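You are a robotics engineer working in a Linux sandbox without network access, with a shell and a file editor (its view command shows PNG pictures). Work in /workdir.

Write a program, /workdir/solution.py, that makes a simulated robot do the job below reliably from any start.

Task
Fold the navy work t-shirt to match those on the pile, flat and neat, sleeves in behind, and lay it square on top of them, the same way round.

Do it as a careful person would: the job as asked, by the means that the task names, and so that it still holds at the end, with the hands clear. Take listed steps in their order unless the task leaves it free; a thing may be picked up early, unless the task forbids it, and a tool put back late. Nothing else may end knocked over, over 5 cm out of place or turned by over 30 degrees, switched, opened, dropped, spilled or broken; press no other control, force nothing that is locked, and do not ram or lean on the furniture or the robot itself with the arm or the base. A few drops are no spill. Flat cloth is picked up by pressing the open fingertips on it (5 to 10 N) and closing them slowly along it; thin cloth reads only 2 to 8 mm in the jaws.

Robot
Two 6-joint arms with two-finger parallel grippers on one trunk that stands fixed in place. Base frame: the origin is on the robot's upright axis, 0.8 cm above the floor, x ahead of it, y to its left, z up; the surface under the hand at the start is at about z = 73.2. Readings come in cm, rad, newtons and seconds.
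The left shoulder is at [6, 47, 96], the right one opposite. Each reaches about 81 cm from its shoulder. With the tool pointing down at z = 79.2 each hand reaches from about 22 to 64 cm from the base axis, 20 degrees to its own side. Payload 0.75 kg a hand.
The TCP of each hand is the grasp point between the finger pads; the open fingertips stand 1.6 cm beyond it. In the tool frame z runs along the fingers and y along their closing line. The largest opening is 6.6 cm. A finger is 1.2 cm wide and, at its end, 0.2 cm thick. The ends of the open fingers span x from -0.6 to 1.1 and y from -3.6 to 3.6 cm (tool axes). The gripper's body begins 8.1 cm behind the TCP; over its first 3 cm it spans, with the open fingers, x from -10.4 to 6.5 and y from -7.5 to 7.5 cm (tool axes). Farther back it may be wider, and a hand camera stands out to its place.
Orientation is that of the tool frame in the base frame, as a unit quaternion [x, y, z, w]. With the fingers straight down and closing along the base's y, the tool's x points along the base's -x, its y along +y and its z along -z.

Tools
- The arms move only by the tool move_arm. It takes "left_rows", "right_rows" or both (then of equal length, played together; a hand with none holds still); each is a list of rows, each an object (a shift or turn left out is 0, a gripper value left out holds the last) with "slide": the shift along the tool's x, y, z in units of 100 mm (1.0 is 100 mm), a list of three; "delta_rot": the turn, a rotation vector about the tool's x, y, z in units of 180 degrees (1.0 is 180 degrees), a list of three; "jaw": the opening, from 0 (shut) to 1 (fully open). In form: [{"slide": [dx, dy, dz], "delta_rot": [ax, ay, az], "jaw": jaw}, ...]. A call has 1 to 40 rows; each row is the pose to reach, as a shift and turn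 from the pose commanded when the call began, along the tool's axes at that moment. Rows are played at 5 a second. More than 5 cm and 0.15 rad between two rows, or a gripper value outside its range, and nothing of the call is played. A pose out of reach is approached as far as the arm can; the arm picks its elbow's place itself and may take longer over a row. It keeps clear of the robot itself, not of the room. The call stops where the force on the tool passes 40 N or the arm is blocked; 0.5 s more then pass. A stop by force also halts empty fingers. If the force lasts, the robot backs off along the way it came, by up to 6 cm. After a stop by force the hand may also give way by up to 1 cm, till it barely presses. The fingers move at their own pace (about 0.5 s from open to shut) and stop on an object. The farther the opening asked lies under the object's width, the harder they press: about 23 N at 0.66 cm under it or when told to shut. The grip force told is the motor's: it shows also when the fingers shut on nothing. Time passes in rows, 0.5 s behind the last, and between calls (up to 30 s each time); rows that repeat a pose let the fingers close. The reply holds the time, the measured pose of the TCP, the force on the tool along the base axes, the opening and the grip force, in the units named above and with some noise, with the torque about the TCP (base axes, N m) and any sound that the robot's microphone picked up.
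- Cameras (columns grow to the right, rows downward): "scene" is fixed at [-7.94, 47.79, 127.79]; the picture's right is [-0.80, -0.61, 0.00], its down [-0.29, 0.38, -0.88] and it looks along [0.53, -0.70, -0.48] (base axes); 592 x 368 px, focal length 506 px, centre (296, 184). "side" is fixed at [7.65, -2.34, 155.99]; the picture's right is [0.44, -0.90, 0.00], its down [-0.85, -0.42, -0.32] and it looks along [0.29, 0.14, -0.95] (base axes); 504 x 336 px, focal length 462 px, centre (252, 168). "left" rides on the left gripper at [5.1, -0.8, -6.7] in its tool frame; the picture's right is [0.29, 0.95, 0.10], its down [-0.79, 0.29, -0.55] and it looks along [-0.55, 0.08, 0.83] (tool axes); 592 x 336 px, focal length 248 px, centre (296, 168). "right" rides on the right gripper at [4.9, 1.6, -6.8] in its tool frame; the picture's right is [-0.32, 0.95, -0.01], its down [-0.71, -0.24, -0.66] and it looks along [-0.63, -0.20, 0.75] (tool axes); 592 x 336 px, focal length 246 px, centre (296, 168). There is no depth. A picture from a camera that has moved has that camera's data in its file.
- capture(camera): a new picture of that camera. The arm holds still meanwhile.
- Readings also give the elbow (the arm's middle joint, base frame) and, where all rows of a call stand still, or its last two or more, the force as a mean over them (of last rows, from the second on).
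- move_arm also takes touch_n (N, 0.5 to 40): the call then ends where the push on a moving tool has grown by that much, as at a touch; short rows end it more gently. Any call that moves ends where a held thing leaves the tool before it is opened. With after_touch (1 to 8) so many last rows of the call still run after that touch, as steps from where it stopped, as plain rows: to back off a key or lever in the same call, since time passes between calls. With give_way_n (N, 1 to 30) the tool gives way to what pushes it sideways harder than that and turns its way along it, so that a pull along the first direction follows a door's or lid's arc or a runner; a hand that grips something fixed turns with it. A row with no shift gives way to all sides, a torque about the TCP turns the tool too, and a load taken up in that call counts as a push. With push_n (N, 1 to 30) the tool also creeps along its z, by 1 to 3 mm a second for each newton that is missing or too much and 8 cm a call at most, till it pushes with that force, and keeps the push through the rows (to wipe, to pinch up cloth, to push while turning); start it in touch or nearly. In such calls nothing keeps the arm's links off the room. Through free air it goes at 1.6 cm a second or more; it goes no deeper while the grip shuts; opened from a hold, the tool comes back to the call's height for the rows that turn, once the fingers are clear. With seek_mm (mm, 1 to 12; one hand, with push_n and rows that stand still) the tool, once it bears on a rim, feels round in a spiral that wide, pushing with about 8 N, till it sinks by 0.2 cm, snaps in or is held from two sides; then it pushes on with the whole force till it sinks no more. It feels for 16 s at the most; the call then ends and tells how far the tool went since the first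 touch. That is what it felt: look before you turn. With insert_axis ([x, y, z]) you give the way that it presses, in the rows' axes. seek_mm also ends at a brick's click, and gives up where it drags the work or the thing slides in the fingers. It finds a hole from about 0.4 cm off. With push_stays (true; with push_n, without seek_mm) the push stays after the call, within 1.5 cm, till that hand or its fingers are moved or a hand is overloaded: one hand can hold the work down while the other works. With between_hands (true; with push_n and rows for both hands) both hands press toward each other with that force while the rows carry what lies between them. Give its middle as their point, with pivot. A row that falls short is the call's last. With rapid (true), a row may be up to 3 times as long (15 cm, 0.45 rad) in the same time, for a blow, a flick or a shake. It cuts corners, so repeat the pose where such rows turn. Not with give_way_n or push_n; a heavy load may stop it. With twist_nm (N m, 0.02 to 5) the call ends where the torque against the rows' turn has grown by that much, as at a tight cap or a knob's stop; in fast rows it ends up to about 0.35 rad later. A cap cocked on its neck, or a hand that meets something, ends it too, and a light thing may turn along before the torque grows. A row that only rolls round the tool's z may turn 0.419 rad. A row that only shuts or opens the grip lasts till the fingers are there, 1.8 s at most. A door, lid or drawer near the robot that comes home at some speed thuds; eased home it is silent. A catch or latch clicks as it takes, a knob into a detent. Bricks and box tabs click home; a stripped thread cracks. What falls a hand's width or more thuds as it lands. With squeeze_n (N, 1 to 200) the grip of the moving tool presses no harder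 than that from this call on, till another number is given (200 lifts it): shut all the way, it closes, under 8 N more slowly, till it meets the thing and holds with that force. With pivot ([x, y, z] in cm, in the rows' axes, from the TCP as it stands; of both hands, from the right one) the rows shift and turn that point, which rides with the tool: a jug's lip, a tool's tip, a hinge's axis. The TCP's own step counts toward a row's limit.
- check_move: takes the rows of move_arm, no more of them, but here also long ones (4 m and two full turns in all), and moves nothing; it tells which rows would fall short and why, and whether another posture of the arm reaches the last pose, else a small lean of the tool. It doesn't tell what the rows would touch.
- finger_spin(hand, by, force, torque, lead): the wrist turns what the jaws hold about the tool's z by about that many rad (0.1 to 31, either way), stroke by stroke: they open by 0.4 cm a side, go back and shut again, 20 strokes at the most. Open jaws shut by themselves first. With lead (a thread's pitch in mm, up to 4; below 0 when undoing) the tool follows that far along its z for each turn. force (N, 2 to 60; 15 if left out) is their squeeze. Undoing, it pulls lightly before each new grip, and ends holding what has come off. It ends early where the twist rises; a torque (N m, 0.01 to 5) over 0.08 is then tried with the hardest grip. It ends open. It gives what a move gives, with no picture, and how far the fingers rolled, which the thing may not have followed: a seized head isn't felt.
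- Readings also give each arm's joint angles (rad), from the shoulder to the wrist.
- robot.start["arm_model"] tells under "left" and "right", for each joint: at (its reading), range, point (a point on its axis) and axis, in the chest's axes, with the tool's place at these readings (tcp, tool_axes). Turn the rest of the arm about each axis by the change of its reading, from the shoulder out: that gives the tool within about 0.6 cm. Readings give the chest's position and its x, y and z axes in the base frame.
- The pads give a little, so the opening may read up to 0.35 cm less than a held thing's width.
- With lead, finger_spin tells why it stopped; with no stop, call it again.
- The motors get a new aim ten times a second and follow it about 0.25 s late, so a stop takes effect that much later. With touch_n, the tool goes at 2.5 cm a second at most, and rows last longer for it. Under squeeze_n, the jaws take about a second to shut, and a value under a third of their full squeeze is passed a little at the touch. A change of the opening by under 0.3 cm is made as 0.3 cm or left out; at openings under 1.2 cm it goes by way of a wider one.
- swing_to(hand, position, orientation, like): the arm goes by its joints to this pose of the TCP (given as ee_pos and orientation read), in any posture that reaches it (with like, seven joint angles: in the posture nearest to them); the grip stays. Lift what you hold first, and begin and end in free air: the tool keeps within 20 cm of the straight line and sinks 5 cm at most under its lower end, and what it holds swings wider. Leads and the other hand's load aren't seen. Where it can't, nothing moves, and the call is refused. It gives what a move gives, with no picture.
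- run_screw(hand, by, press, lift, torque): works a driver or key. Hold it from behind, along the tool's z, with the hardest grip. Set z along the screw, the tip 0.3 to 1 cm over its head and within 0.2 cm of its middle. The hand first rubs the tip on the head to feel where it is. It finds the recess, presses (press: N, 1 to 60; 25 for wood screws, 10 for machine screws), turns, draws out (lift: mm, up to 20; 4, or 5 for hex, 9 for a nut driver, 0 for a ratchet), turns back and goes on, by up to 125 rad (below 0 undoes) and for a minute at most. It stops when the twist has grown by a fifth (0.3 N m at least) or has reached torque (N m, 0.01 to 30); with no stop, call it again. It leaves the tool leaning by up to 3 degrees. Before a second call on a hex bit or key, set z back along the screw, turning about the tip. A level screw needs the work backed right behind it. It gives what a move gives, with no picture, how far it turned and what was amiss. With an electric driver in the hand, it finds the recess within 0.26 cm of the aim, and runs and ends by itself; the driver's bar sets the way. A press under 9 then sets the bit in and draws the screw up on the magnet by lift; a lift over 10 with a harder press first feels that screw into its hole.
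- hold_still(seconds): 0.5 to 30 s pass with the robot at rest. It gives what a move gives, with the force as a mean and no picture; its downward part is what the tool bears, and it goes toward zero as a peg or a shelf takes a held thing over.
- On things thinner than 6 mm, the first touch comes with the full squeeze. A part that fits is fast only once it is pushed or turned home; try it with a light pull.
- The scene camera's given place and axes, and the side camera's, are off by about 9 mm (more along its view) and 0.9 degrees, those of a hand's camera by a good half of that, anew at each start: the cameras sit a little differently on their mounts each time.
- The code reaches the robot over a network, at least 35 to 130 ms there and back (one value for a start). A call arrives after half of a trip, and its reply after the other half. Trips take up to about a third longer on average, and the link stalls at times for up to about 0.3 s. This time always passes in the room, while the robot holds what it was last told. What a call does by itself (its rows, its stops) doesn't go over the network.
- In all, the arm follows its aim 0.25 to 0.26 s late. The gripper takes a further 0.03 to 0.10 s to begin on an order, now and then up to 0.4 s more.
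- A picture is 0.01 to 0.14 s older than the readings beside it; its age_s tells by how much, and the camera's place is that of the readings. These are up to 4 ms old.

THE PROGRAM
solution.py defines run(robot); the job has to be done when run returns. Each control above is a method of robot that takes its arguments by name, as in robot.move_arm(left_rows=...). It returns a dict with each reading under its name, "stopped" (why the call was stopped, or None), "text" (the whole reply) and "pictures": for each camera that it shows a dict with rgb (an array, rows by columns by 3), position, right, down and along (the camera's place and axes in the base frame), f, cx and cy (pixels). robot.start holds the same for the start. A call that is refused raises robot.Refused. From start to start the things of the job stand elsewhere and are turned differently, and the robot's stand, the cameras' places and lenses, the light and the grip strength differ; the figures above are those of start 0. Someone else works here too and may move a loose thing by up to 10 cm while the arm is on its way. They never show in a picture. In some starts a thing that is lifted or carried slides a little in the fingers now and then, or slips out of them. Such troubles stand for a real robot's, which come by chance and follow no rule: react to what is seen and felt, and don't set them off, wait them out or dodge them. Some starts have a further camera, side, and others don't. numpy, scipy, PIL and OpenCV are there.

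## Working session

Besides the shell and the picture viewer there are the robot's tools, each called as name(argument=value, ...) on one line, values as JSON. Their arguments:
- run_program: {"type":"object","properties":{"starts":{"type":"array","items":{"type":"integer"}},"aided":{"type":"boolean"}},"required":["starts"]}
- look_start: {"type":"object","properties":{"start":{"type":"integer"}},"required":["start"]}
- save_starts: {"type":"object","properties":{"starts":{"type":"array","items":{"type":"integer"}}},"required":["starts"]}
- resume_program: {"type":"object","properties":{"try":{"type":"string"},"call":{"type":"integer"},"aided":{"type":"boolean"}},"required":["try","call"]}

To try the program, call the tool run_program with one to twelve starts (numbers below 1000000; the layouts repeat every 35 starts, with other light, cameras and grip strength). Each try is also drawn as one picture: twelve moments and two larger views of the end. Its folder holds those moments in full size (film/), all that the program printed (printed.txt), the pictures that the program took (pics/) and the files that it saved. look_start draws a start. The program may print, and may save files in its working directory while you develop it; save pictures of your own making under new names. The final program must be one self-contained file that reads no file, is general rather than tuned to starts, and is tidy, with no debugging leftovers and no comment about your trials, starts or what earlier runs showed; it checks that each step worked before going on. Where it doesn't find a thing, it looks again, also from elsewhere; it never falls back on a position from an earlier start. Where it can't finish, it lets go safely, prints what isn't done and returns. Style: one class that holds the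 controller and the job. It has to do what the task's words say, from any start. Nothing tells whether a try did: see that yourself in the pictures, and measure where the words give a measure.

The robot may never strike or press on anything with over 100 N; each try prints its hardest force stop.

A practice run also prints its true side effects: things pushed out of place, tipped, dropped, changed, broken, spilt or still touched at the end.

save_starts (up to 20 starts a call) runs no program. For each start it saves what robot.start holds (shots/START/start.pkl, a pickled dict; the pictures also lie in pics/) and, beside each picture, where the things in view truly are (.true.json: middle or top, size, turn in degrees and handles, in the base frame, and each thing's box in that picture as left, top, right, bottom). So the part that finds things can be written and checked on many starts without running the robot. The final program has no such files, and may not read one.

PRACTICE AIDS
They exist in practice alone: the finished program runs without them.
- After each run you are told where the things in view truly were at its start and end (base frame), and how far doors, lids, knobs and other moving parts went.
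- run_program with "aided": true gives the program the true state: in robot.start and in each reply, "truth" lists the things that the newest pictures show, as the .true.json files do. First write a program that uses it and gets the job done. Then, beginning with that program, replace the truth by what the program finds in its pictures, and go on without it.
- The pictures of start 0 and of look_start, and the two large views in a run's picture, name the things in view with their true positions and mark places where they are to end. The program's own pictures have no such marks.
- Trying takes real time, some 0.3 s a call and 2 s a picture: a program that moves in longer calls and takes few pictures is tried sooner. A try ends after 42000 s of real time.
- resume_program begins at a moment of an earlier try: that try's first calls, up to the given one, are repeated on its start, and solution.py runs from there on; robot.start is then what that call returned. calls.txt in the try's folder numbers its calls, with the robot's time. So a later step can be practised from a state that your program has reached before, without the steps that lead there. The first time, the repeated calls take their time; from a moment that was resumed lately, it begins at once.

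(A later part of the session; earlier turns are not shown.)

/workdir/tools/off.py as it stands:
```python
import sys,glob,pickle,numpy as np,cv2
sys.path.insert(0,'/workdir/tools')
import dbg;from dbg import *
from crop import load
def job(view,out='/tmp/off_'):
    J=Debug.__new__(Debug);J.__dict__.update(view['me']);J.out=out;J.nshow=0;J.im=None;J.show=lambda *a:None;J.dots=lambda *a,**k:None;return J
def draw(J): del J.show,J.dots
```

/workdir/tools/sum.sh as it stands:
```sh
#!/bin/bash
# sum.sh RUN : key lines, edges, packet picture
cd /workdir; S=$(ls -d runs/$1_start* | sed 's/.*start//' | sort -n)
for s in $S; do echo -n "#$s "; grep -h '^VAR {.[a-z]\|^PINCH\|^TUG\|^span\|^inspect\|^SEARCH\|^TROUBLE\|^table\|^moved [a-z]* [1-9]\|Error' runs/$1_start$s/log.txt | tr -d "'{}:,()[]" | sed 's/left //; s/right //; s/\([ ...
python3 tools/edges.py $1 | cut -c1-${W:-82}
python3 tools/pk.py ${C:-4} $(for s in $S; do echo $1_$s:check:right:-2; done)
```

```bash
cd /workdir && cp -r src old/src_062 && W=110 tools/sum.sh 062; python3 tools/side.py 062; python3 tools/tru.py 062; cat src/var.json
```

```text
#281 VAR tilt 1;edge 27.49;spr 0 0.19/32 0.22/32;hal 0 0.35/33 0.27/33;len 29.77 axis 19.86;sid 0 0.57/32;sid 0 0.35/32;bey 1.2;
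#286 VAR tilt 1;edge 22.24;spr 0 0.18/32 0.22/32;hal 0 0.38/33 0.31/33;len 28.48 axis 17.53;sid 0 0.58/33;sid 0 0.38/33;bey 2.1;
#287 VAR tilt 1;edge 18.7 ;spr 0 0.22/19 0.19/33;hal 0 0.35/32 0.35/32;len 27.27 axis 21.80;sid 0 0.58/32;sid 0 0.35/33;bey 0.7;
#289 VAR tilt 1;edge 18.04;spr 0 0.2/19 0.17/21;hal 0 0.35/18 0.41/20;len 26.33 axis 19.63;sid 0 0.64/16;sid 0 0.58/16;bey 1.2;
#290 VAR tilt 1;edge 17.54;spr 0 0.21/32 0.18/33;hal 0 0.39/32 0.39/32;len 29.66 axis 23.35;sid 0 0.45/33;sid 0 0.36/32;bey 0.9;
#313 edge 18.21;spr 0 0.22/27 0.22/27;hal 0 0.37/26 0.33/26;len 27.82 axis 23.08;sid 0 0.63/20;sid 0 0.44/27;bey 1.6;
#316 edge 27.3 ;spr 0 0.18/24 0.27/25;hal 0 0.42/25 0.36/24;len 29.29 axis 21.05;sid 0 0.63/22;sid 0 0.39/25;bey 1.3;
#321 edge 22.07;spr 0 0.18/27 0.18/26;hal 0 0.39/27 0.31/26;len 27.20 axis 17.25;sid 0 0.55/27;sid 0 0.52/27;bey 0.8;
#322 edge 19.1 ;spr 0 0.22/33 0.19/32;hal 0 0.34/33 0.32/33;len 28.00 axis 16.15;sid 0 0.49/33;sid 0 0.31/32;bey 1.0;
#324 edge 18.47;spr 0 0.19/30 0.17/30;hal 0 0.36/30 0.36/29;len 27.33 axis 21.72;sid 0 0.59/21;sid 0 0.36/30;bey 1.7;
#325 edge 17.43;spr 0 0.23/33 0.23/32;hal 0 0.38/19 0.38/33;len 27.66 axis 9.85;sid 0 0.38/32;sid 1 0.6/30;sid 0 0.4/33;bey 2.2;
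#348 VAR tilt 1;edge 18.15;spr 0 0.25/32 0.19/32;hal 0 0.34/33 0.25/32;hal 1 0.31/33;len 27.97 axis 15.39;sid 0 0.56/31;sid 0 0.4/33;bey 2.7;TUG 10.9/2;TROUBLE a move ended early hand out of reach approached as far as the arm can Traceback most recent call last;
      left(col mid fold)  right(col mid fold) bottom(l r) tips(l r) print x y a | believed pile - true
 281  14.2  14.2  13.8 -14.4 -14.2   nan -16.8 -17.7  18.8  19.0   1.8   1.6  -1.1   0.0  -0.6  -0.2 tilt:1
 286  13.7  13.2  12.9 -14.4 -14.3 -14.9 -19.7 -17.6  16.9  17.5   0.8  -0.2   0.3  -0.6  -1.1   1.8 tilt:1
 287  13.8  13.6  13.3 -14.6 -14.4 -14.0 -17.2 -17.6  17.8  17.0   0.5   1.4  -3.4  -0.4  -0.7   0.2 tilt:1
 289  13.7  13.4  12.7 -14.2 -14.1   nan -18.7 -17.2  16.2  15.6  -1.3   0.5  -0.8  -0.6  -0.4   0.0 tilt:1
 290  15.1  14.8  13.9 -14.1 -13.9   nan -18.9 -18.7  18.0  17.5   2.6   2.0  -7.6  -0.3   0.2   0.5 tilt:1
 313  15.9  15.1  14.5 -13.9 -13.8   nan -18.4 -17.7  18.0  18.2   0.5   1.2   1.0  -0.8   0.1   2.4 
 316  15.3  14.5  14.0 -14.7 -14.4 -13.8 -17.2 -17.8  18.4  18.0   0.9   0.9  -5.7  -0.3  -0.2   2.2 
 321  12.7  12.6  12.2 -15.4 -14.8 -14.9 -18.0 -17.8  17.1  16.0  -0.5   0.2  -0.8  -1.0  -1.4  -0.2 
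 322  13.1  13.6  13.9 -14.7 -14.2 -13.7 -16.2 -17.0  19.3  18.2   3.2   2.5  -9.7   0.3  -0.2  -2.4 
 324  13.9  14.2  13.9 -14.5 -14.2 -13.7 -17.3 -17.2  18.9  18.0   1.3   0.5  -3.0  -0.3  -0.3  -0.9 
 325  12.7  12.9  12.8 -16.0 -14.7 -14.4 -19.0 -18.5  17.9  16.5   0.5  -1.1  -0.8  -0.4  -0.5  -0.2 
 348  14.3  14.4  13.6 -14.1 -13.9 -14.0 -21.1 -18.1  15.7  16.7  -1.3   0.3   2.0  -1.2  -0.3   0.4 tilt:1
mean  13.8  13.9  13.7 -14.5 -14.2 -14.0 -18.2 -17.7  18.0  17.5   0.7   0.7  -1.0  -0.4  -0.3   0.1
 std   0.9   0.7   0.6   0.6   0.3   0.4   1.3   0.5   1.1   1.0   1.3   0.9   3.4   0.4   0.4   1.3
 281  18.1 -16.9  17.2 -17.7   1.9   2.2  -3.1  16.3 -16.3  15.6 -17.0
 286  16.4 -18.5  16.2 -17.3   1.3   1.0  -1.0  14.2 -19.9  15.3 -16.9
 287  17.3 -16.8  15.9 -17.2   0.8   2.1  -3.7  16.1 -16.5  13.7 -17.6
 289  15.3 -18.2  15.1 -16.6  -0.6   0.8   1.4  13.6 -18.9  13.0 -17.0
 290  17.8 -18.5  16.8 -18.5   2.8   1.7  -7.3  17.3 -19.5  14.9 -17.9
 313  17.1 -17.1  16.4 -17.2   1.4   0.9  -1.9  14.5 -17.5  15.0 -15.7
 316  17.2 -16.6  17.1 -17.8   1.4   1.3  -7.3  15.5 -16.6  14.6 -17.4
 321  17.0 -17.2  15.0 -16.8   0.5   1.7  -2.0  15.7 -18.1  13.6 -17.2
 322  18.4 -17.1  16.9 -17.1   2.8   3.1  -8.8  19.3 -14.8  14.0 -15.2
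 324  18.1 -17.2  16.8 -16.8   1.5   0.8  -1.1  16.7 -17.0  14.3 -16.9
 325  16.2 -18.7  16.6 -18.0   0.9  -0.7  -0.6  15.3 -18.9  14.0 -18.2
 348  15.3 -19.6  15.4 -16.8  -0.2   0.6   3.1  14.1 -20.3  14.5 -17.6
      shL   botL  shR   botR  px    py    pa  | true topL botL topR botR
 med  17.2 -17.2  16.5 -17.2   1.4   1.1  -1.9  15.6 -17.8  14.4 -17.1
 std   1.0   0.9   0.7   0.6   1.0   0.9   3.4   1.5   1.6   0.7   0.8
 281  16.4  13.7 -17.0  12.2 -17.0 -13.4  15.7 -14.8  17.9  -0.4  -0.7  -0.2   4.5  12.1   3.7  10.1  -2.9
 286  14.0  13.3 -20.0  11.3 -16.7 -15.0  15.3 -13.6  16.2   0.7  -2.1  -0.7   4.8   7.6   2.1   9.8  -2.5
 287  15.9  13.8 -16.8  12.3 -17.7 -12.1  13.5 -14.8  16.9  -0.3  -0.7  -0.1   4.6  13.1   2.9  13.4  -8.0
 289  13.5  14.2 -19.1  11.3 -17.0 -13.0  13.0 -14.4  15.2  -0.2  -2.1  -1.0   5.2  10.3   1.2  13.8  -8.4
 290  16.9  15.0 -19.6  10.6 -17.6 -13.5  15.2 -12.9  17.7  -0.9  -2.3   0.6   4.9   3.6   0.1   7.1  -3.0
 313  14.1  15.4 -18.0  12.5 -16.8 -13.6  15.1 -14.5  16.8   0.5  -1.2   0.2   4.3  10.5   4.7  13.2  -4.3
 316  15.8  16.2 -16.5  13.2 -17.0 -13.8  14.6 -15.0  17.0  -1.0  -0.7  -0.0   4.8  12.3   8.0  11.1  -3.7
 321  15.3  13.8 -18.3  11.1 -17.3 -13.9  13.5 -15.2  16.0  -0.1  -1.7  -1.0   5.5  10.4   1.4  10.3  -5.5
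 322  19.0  12.4 -15.2  12.8 -16.0 -13.4  13.9 -15.7  18.8  -1.8   0.2  -0.7   5.0  12.1   0.1  11.7  -4.9
 324  16.4  12.5 -17.4  12.0 -16.8 -12.9  14.3 -14.9  17.2  -0.9  -0.5  -0.5   4.9  12.0   0.9  14.3  -7.0
 325  15.3  12.1 -16.6  10.8 -18.0 -13.7  13.9 -16.9  16.5  -2.6  -2.0  -1.1   5.7   6.5  -0.6  10.2  -5.2
 348  12.5  14.0 -20.1  12.7 -18.3 -12.8  14.5 -14.0  15.5   1.6  -2.9  -0.0   4.7   6.2   1.2  12.5  -5.4
      topL        botL        botR        topR        neck        centre      top   hemR        hemL
 med  15.5  13.8 -17.7  12.1 -17.0 -13.5  14.4 -14.8  16.9  -0.3  -1.5  -0.4   4.9  10.5   1.3  11.4  -5.1
 std   1.7   1.2   1.5   0.8   0.6   0.7   0.8   1.0   1.0   1.1   0.9   0.5   0.4   2.9   2.3   2.0   1.9
{"348": {"tilt": 1}, "281": {"tilt": 1}, "289": {"tilt": 1}, "286": {"tilt": 1}, "287": {"tilt": 1}, "290": {"tilt": 1}}
```

```bash
cd /workdir && cat src/5_job.py
```

```text
    # ---------------------------------------------------------------- the job

    def tour(self, lower):
        """Pictures of the table from many sides: those of the hands' cameras, and those of the fixed ones."""
        views = []
        for hand in HANDS:
            self.swing(hand, (30, 45 * SIDE[hand], 113.4 - lower), attitude(0.), 0.)
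            views.append(self.shoot(hand))
        fixed = [self.shoot(camera) for camera in ('scene', 'side') if camera in self.robot.start['pictures']]
        for hand in HANDS:
            for x, y, z, yaw, lean in OUTLOOKS:
                yaw *= SIDE[hand]
                self.swing(hand, (x, y * SIDE[hand], z - lower), attitude(yaw, lean, yaw + 180), yaw)
                views.append(self.shoot(hand))
        return views, fixed

    def survey(self):
        """Looks over the table, calibrates on that, measures table and pile, and tells how the shirt lies."""
        self.mark('survey')  #D
        for lower in (0, 2):
            views, fixed = self.tour(lower)
            if self.calibrate(views + fixed):
                break
        else:
            raise Setback('the pictures do not fit together')
        self.edge = self.find_edge(views)
        if abs(self.edge.deriv()(0)) > 0.4:
            raise Setback('the table stands so far askew that the hands cannot lay the shirt out on it')
        try:
            self.measure_pile(views[1:2] + views[-6:])
        except Setback:
            self.search(self.measure_pile, {'right': (42, -42)}, {'right': (56, -42)})
        self.home = self.pile
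        cloth, bare, _ = self.chart(views)
        free = places(cv2.erode(np.uint8(bare), disk(3.5)))
        spot = free[np.linalg.norm(free - (36, -22), axis=1).argmin()]
        top = self.feel(offset(self.pile[0], self.pile[1], -8), 4)
        self.table = self.feel(spot, 0)
        self.height = top - self.table
        log('table', self.table, 'height', self.height, 'edge', self.edge.c); self.truth()  #D
        heap = places(self.beside_pile(cloth)).mean(0)
        return {h: heap + (-8, 14 * SIDE[h]) for h in HANDS}, False

    def find_pile(self, middle, angle, height=2.5):
        """Looks where the pile is, starting from where it should be."""
        views = []
        for ahead, left, enough in ((-7, -2, 0.8), (3, -2, 0.6), (-2, -14, 0.35)):
            views += self.look({'right': offset(middle, angle, ahead, left)}, 44)
            *pose, fit = self.match_pile(views, middle, angle, height)
            log('pile', pose[0], '%.1f fit %.2f' % (pose[1], fit)); self.truth(0)  #D
            if fit > enough:
                self.pile = tuple(pose)
                return
        raise Setback('the pile is not in sight')

    def stroke(self, start, end):
        """The way (x, y, yaw) of finger tips that push the pile along an arc between two poses, and its cost."""
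        shift, turn = end[0] - start[0], end[1] - start[1]
        way = wrap(bearing(shift) - start[1] - turn / 2 - 45) + 45
        lever = FRICTION_RADIUS ** 2 * np.radians(turn) * np.sinc(turn / 360) / (np.linalg.norm(shift) + 0.01)
        face = 90 * round(way / 90)
        back, half = self.size[::-1 if face % 180 else 1] / 2 + (2 * (face == 180), 0)
        ahead, left = heading(way - face)
        aside = -(lever + back * left) / ahead
        grip = offset((0, 0), face, -back, np.clip(aside, 4.5 - half, half - 4.5))
        poses = [arc(start, end, t) for t in np.linspace(0, 1, 7)]
        path = np.array([(*offset(*pose, *grip), pose[1] + face) for pose in poses])
        out = path[:, :2] - SHOULDER['right'][:2]
        faults = [abs(aside) - half + 3.5, (abs(way - face) - 28) / 3, np.linalg.norm(out, axis=1).max() - 60,
                  27 - path[:, 0].min(), path[:, 1].max() + 7, (abs(bearing(out.T) - path[:, 2]).max() - 160) / 3]
        length = np.linalg.norm(np.diff(path[:, :2], axis=0), axis=1).sum()
        return path, 10 + length + length ** 2 / 30 + abs(way - face) / 5 + 30 * np.maximum(faults, 0).sum()

    def next_stroke(self, goal, slack):
        """Plans one or two strokes that push the pile near a pose: the first one's end and way, and their cost."""
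        shift, turn = goal[0] - self.pile[0], goal[1] - self.pile[1]
        plans = []
        for miss in slack * np.array(list(itertools.product(np.linspace(-1, 1, 5), repeat=3))):
            end = goal[0] + miss[:2], goal[1] + 3 * miss[2]
            path, cost = self.stroke(self.pile, end)
            plans.append((end, path, cost + 12 * np.sum((miss / slack) ** 2)))
        for *aside, share in itertools.product(range(-12, 13, 2), range(-12, 13, 2), (0.2, 0.35, 0.5, 0.65, 0.8)):
            via = goal[0] - shift / 2 + aside, goal[1] - share * turn
            if abs(aside[1]) < abs(shift[1]) / 2 + 3 and via[0][0] > self.edge(via[0][1]) + 17:
                path, cost = self.stroke(self.pile, via)
                plans.append((via, path, cost + self.stroke(via, goal)[1]))
        return min(plans, key=lambda plan: plan[2])

    def push_pile(self, end, path, height):
        """Pushes the pile by its side with the open fingers, and looks where it has got to."""
        log('stroke', self.pile, end, path[[0, -1]].ravel())  #D
        first, last = (offset(p, p[2], -2.5 - height / 2) for p in path[[0, -1]])
        if np.linalg.norm(first - SHOULDER['right'][:2]) > 70:
            raise Setback('the side of the pile is out of reach')
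        self.go({'right': [(*first, 18, path[0, 2]), (*first, 1.7)]}, jaw=1)
        self.go({'right': [(*offset(p, p[2], 0.5), 1.7, p[2]) for p in path]}, step=2.5)
        self.go({'right': [(*last, 3), (*last, 18)]})
        self.find_pile(*end, height)

    def draw_pile(self, place):
        """Draws the pile straight to a place, with the finger tips on its top, and looks where it has got to."""
        log('draw', self.pile, place)  #D
        lead = unit(place - self.pile[0])
        self.press({'right': (self.pile[0] + 9 * lead, 0.)}, self.height, jaw=0.6, level=False)
        self.go({'right': [(*place + 10 * lead, self.aim['right'][0][2] - self.table)]}, step=2.5)
        self.go({'right': [(*place + 10 * lead, 14)]})
        self.find_pile(place, self.pile[1])

    def make_room(self):
        """Draws the pile aside if it stands where the shirt is to be laid out, or too far off to be pushed."""
        self.mark('room')  #D
        (x, y), angle = self.pile
        leftmost = y + abs(heading(angle))[::-1] @ self.size / 2
        if x > 53 or leftmost > -23.5:
            self.draw_pile(np.array([max(min(x, 47), self.edge(y) + 18), y - max(leftmost + 27, 0)]))

    def docked(self):
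        """Whether the pile stands where both hands reach it."""
        shift = offset(*self.pile, -self.size[0] / 2) - offset(*DOCK, -self.size[0] / 2)
        return np.hypot(np.linalg.norm(shift) / 4.5, (self.pile[1] - DOCK[1]) / 17) < 1

    def fetch_pile(self, pin):
        """Slides the pile to where both hands reach it, while the left hand keeps the shirt in its place.

        If someone else has moved the pile meanwhile, that place is the one to bring it back to.
        """
        self.mark('fetch')  #D
        untouched = self.pile is self.home
        self.find_pile(*self.pile)
        if untouched and not self.at_home():
            self.home = self.pile
        if self.docked():
            return
        self.press({'left': (pin, 20.)}, level=False)
        for _ in range(8):
            end, path, cost = self.next_stroke((DOCK[0] - (1.5, 0), DOCK[1] - 3), 2.5)
            log('cost %.0f' % cost)  #D
            if cost < 60 + 2.5 * np.linalg.norm(DOCK[0] - self.pile[0]):
                self.push_pile(end, path, 2.5)
            else:
                self.draw_pile(DOCK[0] - (3, (self.pile[1] - DOCK[1]) / 3.5))
            if self.docked():
                self.go({'left': [(*pin, 12)]})
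                return
        raise Setback('the pile does not slide to where both hands reach it')

    def at_home(self):
        return np.linalg.norm(self.home[0] - self.pile[0]) < 2.5 and abs(self.home[1] - self.pile[1]) < 10

    def return_pile(self):
        """Pushes the pile back to where it stood."""
        self.mark('return')  #D
        for _ in range(8):
            if self.home is None or self.at_home():
                return
            self.push_pile(*self.next_stroke(self.home, 1.2)[:2], self.height + 1.5)
        raise Setback('it does not slide there')

    def over(self, place, height):
        """The point at that height over a place, or higher where the pile is in the way."""
        gap = max(abs(local(place, *self.pile)) - self.size / 2)
        return *place, max(height, (self.height + 2.5) * (gap < 5))

    def find_hem(self, guess, strung_out):
        """The corners of the hem, and the views that show them. A corner too near the robot is first drawn out."""
        def look():
            sights = [{h: guess[h] + (0, left) for h in HANDS} for left in (-6, 6)]
            return self.search(lambda seen: self.hem_corners(seen, guess, strung_out), *sights)

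        views, corners = look()
        for h in HANDS:
            if corners[h][0] < 19.4:
                log('corners', corners); self.truth()  #D
                spot, way = np.array([20.7, corners[h][1] - 1.2 * SIDE[h]]), np.array([3.8, 6. * SIDE[h]])
                self.press({h: (spot, 0.)}, views=views)
                self.go({h: [(*spot + way, self.aim[h][0][2] - self.table), (*spot + way, 10)]}, step=2)
                drawn = corners[h] + way
                views, corners = look()
                if np.linalg.norm(corners[h] - drawn) > 4.5:
                    corners[h] = drawn
        log('corners', corners); self.truth()  #D
        return views, corners

    def spread(self, lie):
        """Lifts the shirt by the corners of its hem, and lays its lower half flat and face up, the hem farthest."""
        self.mark('spread')  #D
        views, corners = self.find_hem(*lie)
        yaw = bearing(corners['left'] - corners['right']) - 90
        self.pinch({h: (offset(corners[h], yaw, max(0.6, 20.3 - corners[h][0]), -0.35 * SIDE[h]), yaw) for h in HANDS},
                   views, 0.6, lambda width, force: width > 0.12 and force > 12)
        drop, axis = np.array([max(25., self.edge(8) + 2), 8.]), -5.
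        length = min(47, 73.5 - drop[0])

        def both(points, twist):
            return {h: [(*self.over(offset(drop, axis, ahead, (HEM / 2 - (1 if z < 10 else 1.8)) * SIDE[h]), z),
                         axis + twist * SIDE[h] * np.clip((70 - z) / 25, 0, 1)) for ahead, z in points] for h in HANDS}

        self.carry(both([(9, 35), (2, 70), (0, 72)], 0), hold=2)
        if var('drop', ''): self.glide({VAR['drop']: [self.aim[VAR.pop('drop')]] * 2}, jaw=0.5); raise Slipped('test')  #D
        self.carry(both([(0, 59), (0, length - 2), (length - 4, 4), (length, 2)], 80), step=3.5)
        self.let_go({h: np.array([0.5, 0.5 * SIDE[h]]) for h in HANDS})
        return {h: offset(drop, axis, length, HEM / 2 * SIDE[h]) for h in HANDS}

    def fold_in_half(self, corners):
        """Lifts the shirt at the middle of each side, and lays it down with its lower half beneath."""
        self.mark('half')  #D
        sights = [{h: corners[h] - (back, inward * SIDE[h]) for h in HANDS} for back, inward in ((14, 2), (36, 6))]
        views, ends = self.search(lambda seen: self.waist(seen, corners), *sights)
        self.spy(); self.truth()  #D
        self.pinch({h: (ends[h], -90. * SIDE[h]) for h in HANDS}, views, 0.7, lambda width, force: width > 0.26)
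        self.spy('left'); self.truth()  #D
        half, taut = np.linalg.norm(ends['left'] - ends['right']) / 2, 1.6
        neck, axis = np.array([32., -5.]), 14.

        def both(points):
            return {h: [(*self.over(offset(neck, axis, ahead, (half + more) * SIDE[h]), z), axis - 90 * SIDE[h])
                        for ahead, more, z in points] for h in HANDS}

        self.carry(both([(6, 0, 18), (-3, taut, 40), (-5, taut, 42)]), hold=2)
        self.spy('scene')  #D
        down_and_away = [(-4.5, taut, 36.5), (4.5, taut, 28), (29, taut, 3.2), (33, taut, 2), (35, 0.4, 1.7)]
        self.carry(both(down_and_away), step=3.5)
        self.let_go({h: np.array([0.5, 0.5 * SIDE[h]]) for h in HANDS})
        return neck, axis

    def fold_sides(self, pose):
        """Takes the half-folded shirt by its left fold line, at chest and waist, and folds it onto the pile."""
        self.mark('sides')  #D
        neck, axis = pose
        corner = offset(neck, axis, 35.5, HEM / 2)
        sights = {'left': corner - (8, 6), 'right': offset(neck, axis, 14, 1)}
        _, (shoulder, waist) = self.search(lambda seen: (self.shoulder(seen, neck, axis), self.fold_end(seen, corner)),
                                           sights)
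        self.spy(); self.truth()  #D
        length = np.linalg.norm(waist - shoulder)
        chest = shoulder + np.clip(1.2 * (length - 25.6), 0, 6) * unit(waist - shoulder)
        self.fetch_pile(shoulder + (1.5, -2))
        self.mark('sides')  #D
        views, waist = self.search(lambda seen: self.fold_end(seen, corner), sights)
        self.spy(); self.truth()  #D
        axis = bearing(waist - shoulder)
        log('span', length, np.linalg.norm(waist - shoulder), 'axis', axis)  #D
        self.go({'left': [(*waist - (4, 0), 16, axis - 90)]})
        chest = self.pinch({'right': (chest, self.easy_yaw('right', chest, axis))},
                           views, 1., lambda width, force: width + force / 130 > 0.65, 1.5 * heading(axis))['right']
        self.pinch({'left': (waist, self.easy_yaw('left', waist, axis - 90))},
                   None, 0.72, lambda width, force: width > 0.12)
        spare = np.linalg.norm(chest - shoulder)
        self.lay_on_pile((chest + waist) / 2, axis, length - spare, spare)

    def lay_on_pile(self, start, axis, span, spare):
        """Hangs the shirt over the pile, and lays it down out and back, so that both its sides end up beneath.

        The hands hold it span apart along axis, round start, and spare short of the shoulder.
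        """
        width, hang = self.size[1], (HEM + self.size[1]) / 2
        end, out = offset(*self.pile, -spare / 2 - 1.2, 4 - width / 2), self.pile[1] + 91
        lead = 0.22 * (self.pile[1] - DOCK[1]) + 0.35 * (self.pile[0] - DOCK[0])[1] - 0.9
        tilt = 0.4 * lead * var('tilt', 0); log('DRIFT 2.7    LEAD', lead); lead *= 1 - var('tilt', 0)  #D

        def aside(hand, z, taut=2.4):
            return SIDE[hand] * (span + taut + z / 32) / 2

        def both(points):
            return {h: [np.r_[offset(end, out, ahead, aside(h, z, *taut) - drift), z + self.height - SIDE[h] * tilt * (z > 30)]
                        for ahead, drift, z, *taut in points] for h in HANDS}

        shift = offset(end, self.pile[1], lead) - start
        up_and_over = [(start + moved * shift, axis + turned * (out + 90 - axis), z)
                       for moved, turned, z in ((0, 0.15, 20), (0, 0.4, 56 + self.height), (1, 1, 55 + self.height))]
        self.carry({h: [(*offset(middle, angle, aside(h, z)), z, angle - 90 * (h == 'left'))
                        for middle, angle, z in up_and_over] for h in HANDS}, hold=8)
        self.spy('side', 'scene'); self.truth()  #D
        way_out = [(-0.7, lead, hang + 15), (10.8, lead + 1.2, hang + 1), (20.3, lead + 1.8, hang - 3.5),
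                   (width + 0.7, lead + 2.7, width - 6.5)]
        way_back = [(width - 9.5, lead + 2.7, width - 2), (width - 14, lead + 2.7, width - 7.5), (4, 0, 5.5)]
        self.carry(both(way_out + way_back), step=3.2)
        behind = {h: np.r_[self.lag(h)[:2] @ heading(out) * heading(out), 0.6 * self.lag(h)[2]] for h in HANDS}
        self.carry({h: way + behind[h] for h, way in both([(0, 0, 3.3, 3), (0, 0, 3.1, 0)]).items()}, step=2.5)
        self.spy('side', 'scene', 'left', 'right')  #D
        self.let_go({'left': offset((0, 0), out, -0.4, 0.7), 'right': offset((0, 0), out, -1.5, -0.7)})
        self.go({'left': [(30, 30, 30, 0)], 'right': [(*self.aim['right'][0][:2], 26, 30)]})

    def pat(self):
        """Pats the folds along both sides flat."""
        self.mark('pat')  #D
        way = [(*offset(*self.pile, ahead * side, (self.size[1] / 2 - 3.5) * side), self.height + z, self.pile[1] + 90)
               for side in (-1, 1) for ahead in np.array([-11, 0, 11]) - 2 * side for z in (10, 1.2, 1.1, 10)]
        self.go({'right': way}, jaw=1)

    def inspect(self):
        """Checks that the shirt lies on the pile, print up and the same way round, and takes its print for the pile's.

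        Tells where along the pile its left side begins and ends, and how far it stands out at the most.
        """
        def measure(views):
            cloth, bare, marks = self.chart(views, self.height + 1.5)
            line = self.outline(cloth)
            line = local(line[sample(cv2.dilate(np.uint8(bare), disk(1)), line) > 0], *self.pile)
            ahead, left = line.T
            ends = ahead[(abs(left - 8.5) < 3) & (ahead < -8)], ahead[(abs(left - 10) < 1.5) & (ahead > 8)]
            middle, angle, fit = self.match([(marks, self.print)], *self.pile, 0.7)
            if min(map(len, ends)) < 3 or fit < 0.3 or np.linalg.norm(middle - self.pile[0]) > 5.5:
                raise Setback('it does not lie on the pile as the others do')
            log('inspect beyond %.1f ends %.1f %.1f fit %.2f angle %.1f' % ((abs(line) - self.size / 2).max(), *map(np.median, ends), fit, angle - self.pile[1]), local(middle, *self.pile)); self.spy('side', 'scene'); self.truth()  #D
            spots = local(places(marks)[::12], *self.pile)
            self.print = spots[np.all(abs(spots) < self.size / 2, 1)]
            return [np.median(end) for end in ends], (abs(line) - self.size / 2).max()

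        self.mark('check')  #D
        return self.search(measure, *({'right': offset(*self.pile, ahead)} for ahead in (-7, 7)))[1]

    def tug(self, ahead, shift):
        """Pinches the shirt's left side that far along the pile, and draws it along by shift."""
        self.mark('tug')  #D
        spot = offset(*self.pile, ahead, self.size[1] / 2 - 1.2)
        way = np.sign(shift) * heading(self.pile[1])
        goal = spot + (abs(shift) + 0.5) * way
        log('TUG %.1f %.1f' % (ahead, shift))  #D
        self.go({'right': [(*spot, self.height + 10, self.pile[1] + 90), (*spot, self.height + 0.7)]}, jaw=0.7)
        self.glide({'right': [self.aim['right']] * 2}, jaw=0, squeeze_n=18)
        if self.holds('right'):
            self.go({'right': [(*spot, self.height + 4), (*goal, self.height + 4), (*goal, self.height + 3)]}, step=2.5)
        self.let_go({'right': 0.5 * way})

    def square_up(self):
        """Pats the shirt flat, and sets it right while it lies askew on the pile."""
        for last in (False, False, False, True):
            self.pat()
            (bottom, top), beyond = self.inspect()
            miss = (bottom + top) / 2
            if abs(miss) < 1.5 or last:
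                break
            self.tug(top - 4.4 if miss < 0 else bottom + 3.8, -miss)
        if beyond > 3:
            raise Setback('it stands out beyond the pile')

    def stand_back(self, hands=HANDS):
        """Opens hands and lifts them clear."""
        ways = {}
        for h in hands:
            tip, rest = self.aim[h][0], np.array([32, 40 * SIDE[h]])
            ways[h] = [(*tip[:2] + 3 * unit(rest - tip[:2]), max(tip[2] - self.table, 15)), (*rest, 30, 0)]
        self.go(ways, jaw=1)

    def lay_down(self):
        """Frees the hands. If the shirt hangs from one, strings it out on the table, and tells how it should lie."""
        self.mark('lay')  #D
        hand = next((h for h in HANDS if self.holds(h) and self.tip(h)[2] > self.table + 15), None)
        self.stand_back([h for h in HANDS if h != hand])
        if hand is None:
            return None
        side = SIDE[hand]
        far, y = np.array([56 + 3 * side, 4 - 6 * side]), 10.5 + 31.5 * side
        near = np.array([max(27., self.edge(y) + 5), y])
        yaw, length = bearing(far - near), min(np.linalg.norm(far - near), 50)
        way = [(50, 2 + 6 * side, 67, yaw), (*far + (-3, 3 * side), 61), (*far, length), self.over(near, 2)]
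        self.go({hand: way}, step=3.5)
        self.let_go({hand: -heading(yaw)})
        return {h: offset(near, yaw - 5 * side, (HEM - 1.5) * (h != hand)) for h in HANDS}, True

    def fold(self):
        """The steps in their order. Each hands on what it knows of the shirt, and starts anew if the shirt is moved."""
        known = self.survey()
        self.make_room()
        for step in (self.spread, self.fold_in_half, self.fold_sides):
            for last in (False, False, False, True):
                try:
                    known = step(known)
                    break
                except Moved:
                    if last:
                        raise
                except Slipped:
                    if last or step != self.spread:
                        raise
                    known = self.lay_down() or known
        self.square_up()

    def run(self):
        for part, failure in ((self.fold, 'The shirt is not neatly folded on the pile'),
                              (self.lay_down, 'The shirt could not be laid down gently'),
                              (self.return_pile, 'The pile is not back in its place'),
                              (self.stand_back, 'The hands are not clear')):
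            try:
                part()
            except Exception as trouble:
                print(f'{failure}: {trouble}.')
                log('TROUBLE', trouble, traceback.format_exc()); self.spy('side', 'left', 'right')  #D
        self.spy('side', 'scene'); self.truth()  #D


def run(robot):
    ShirtFolder(robot).run()
```

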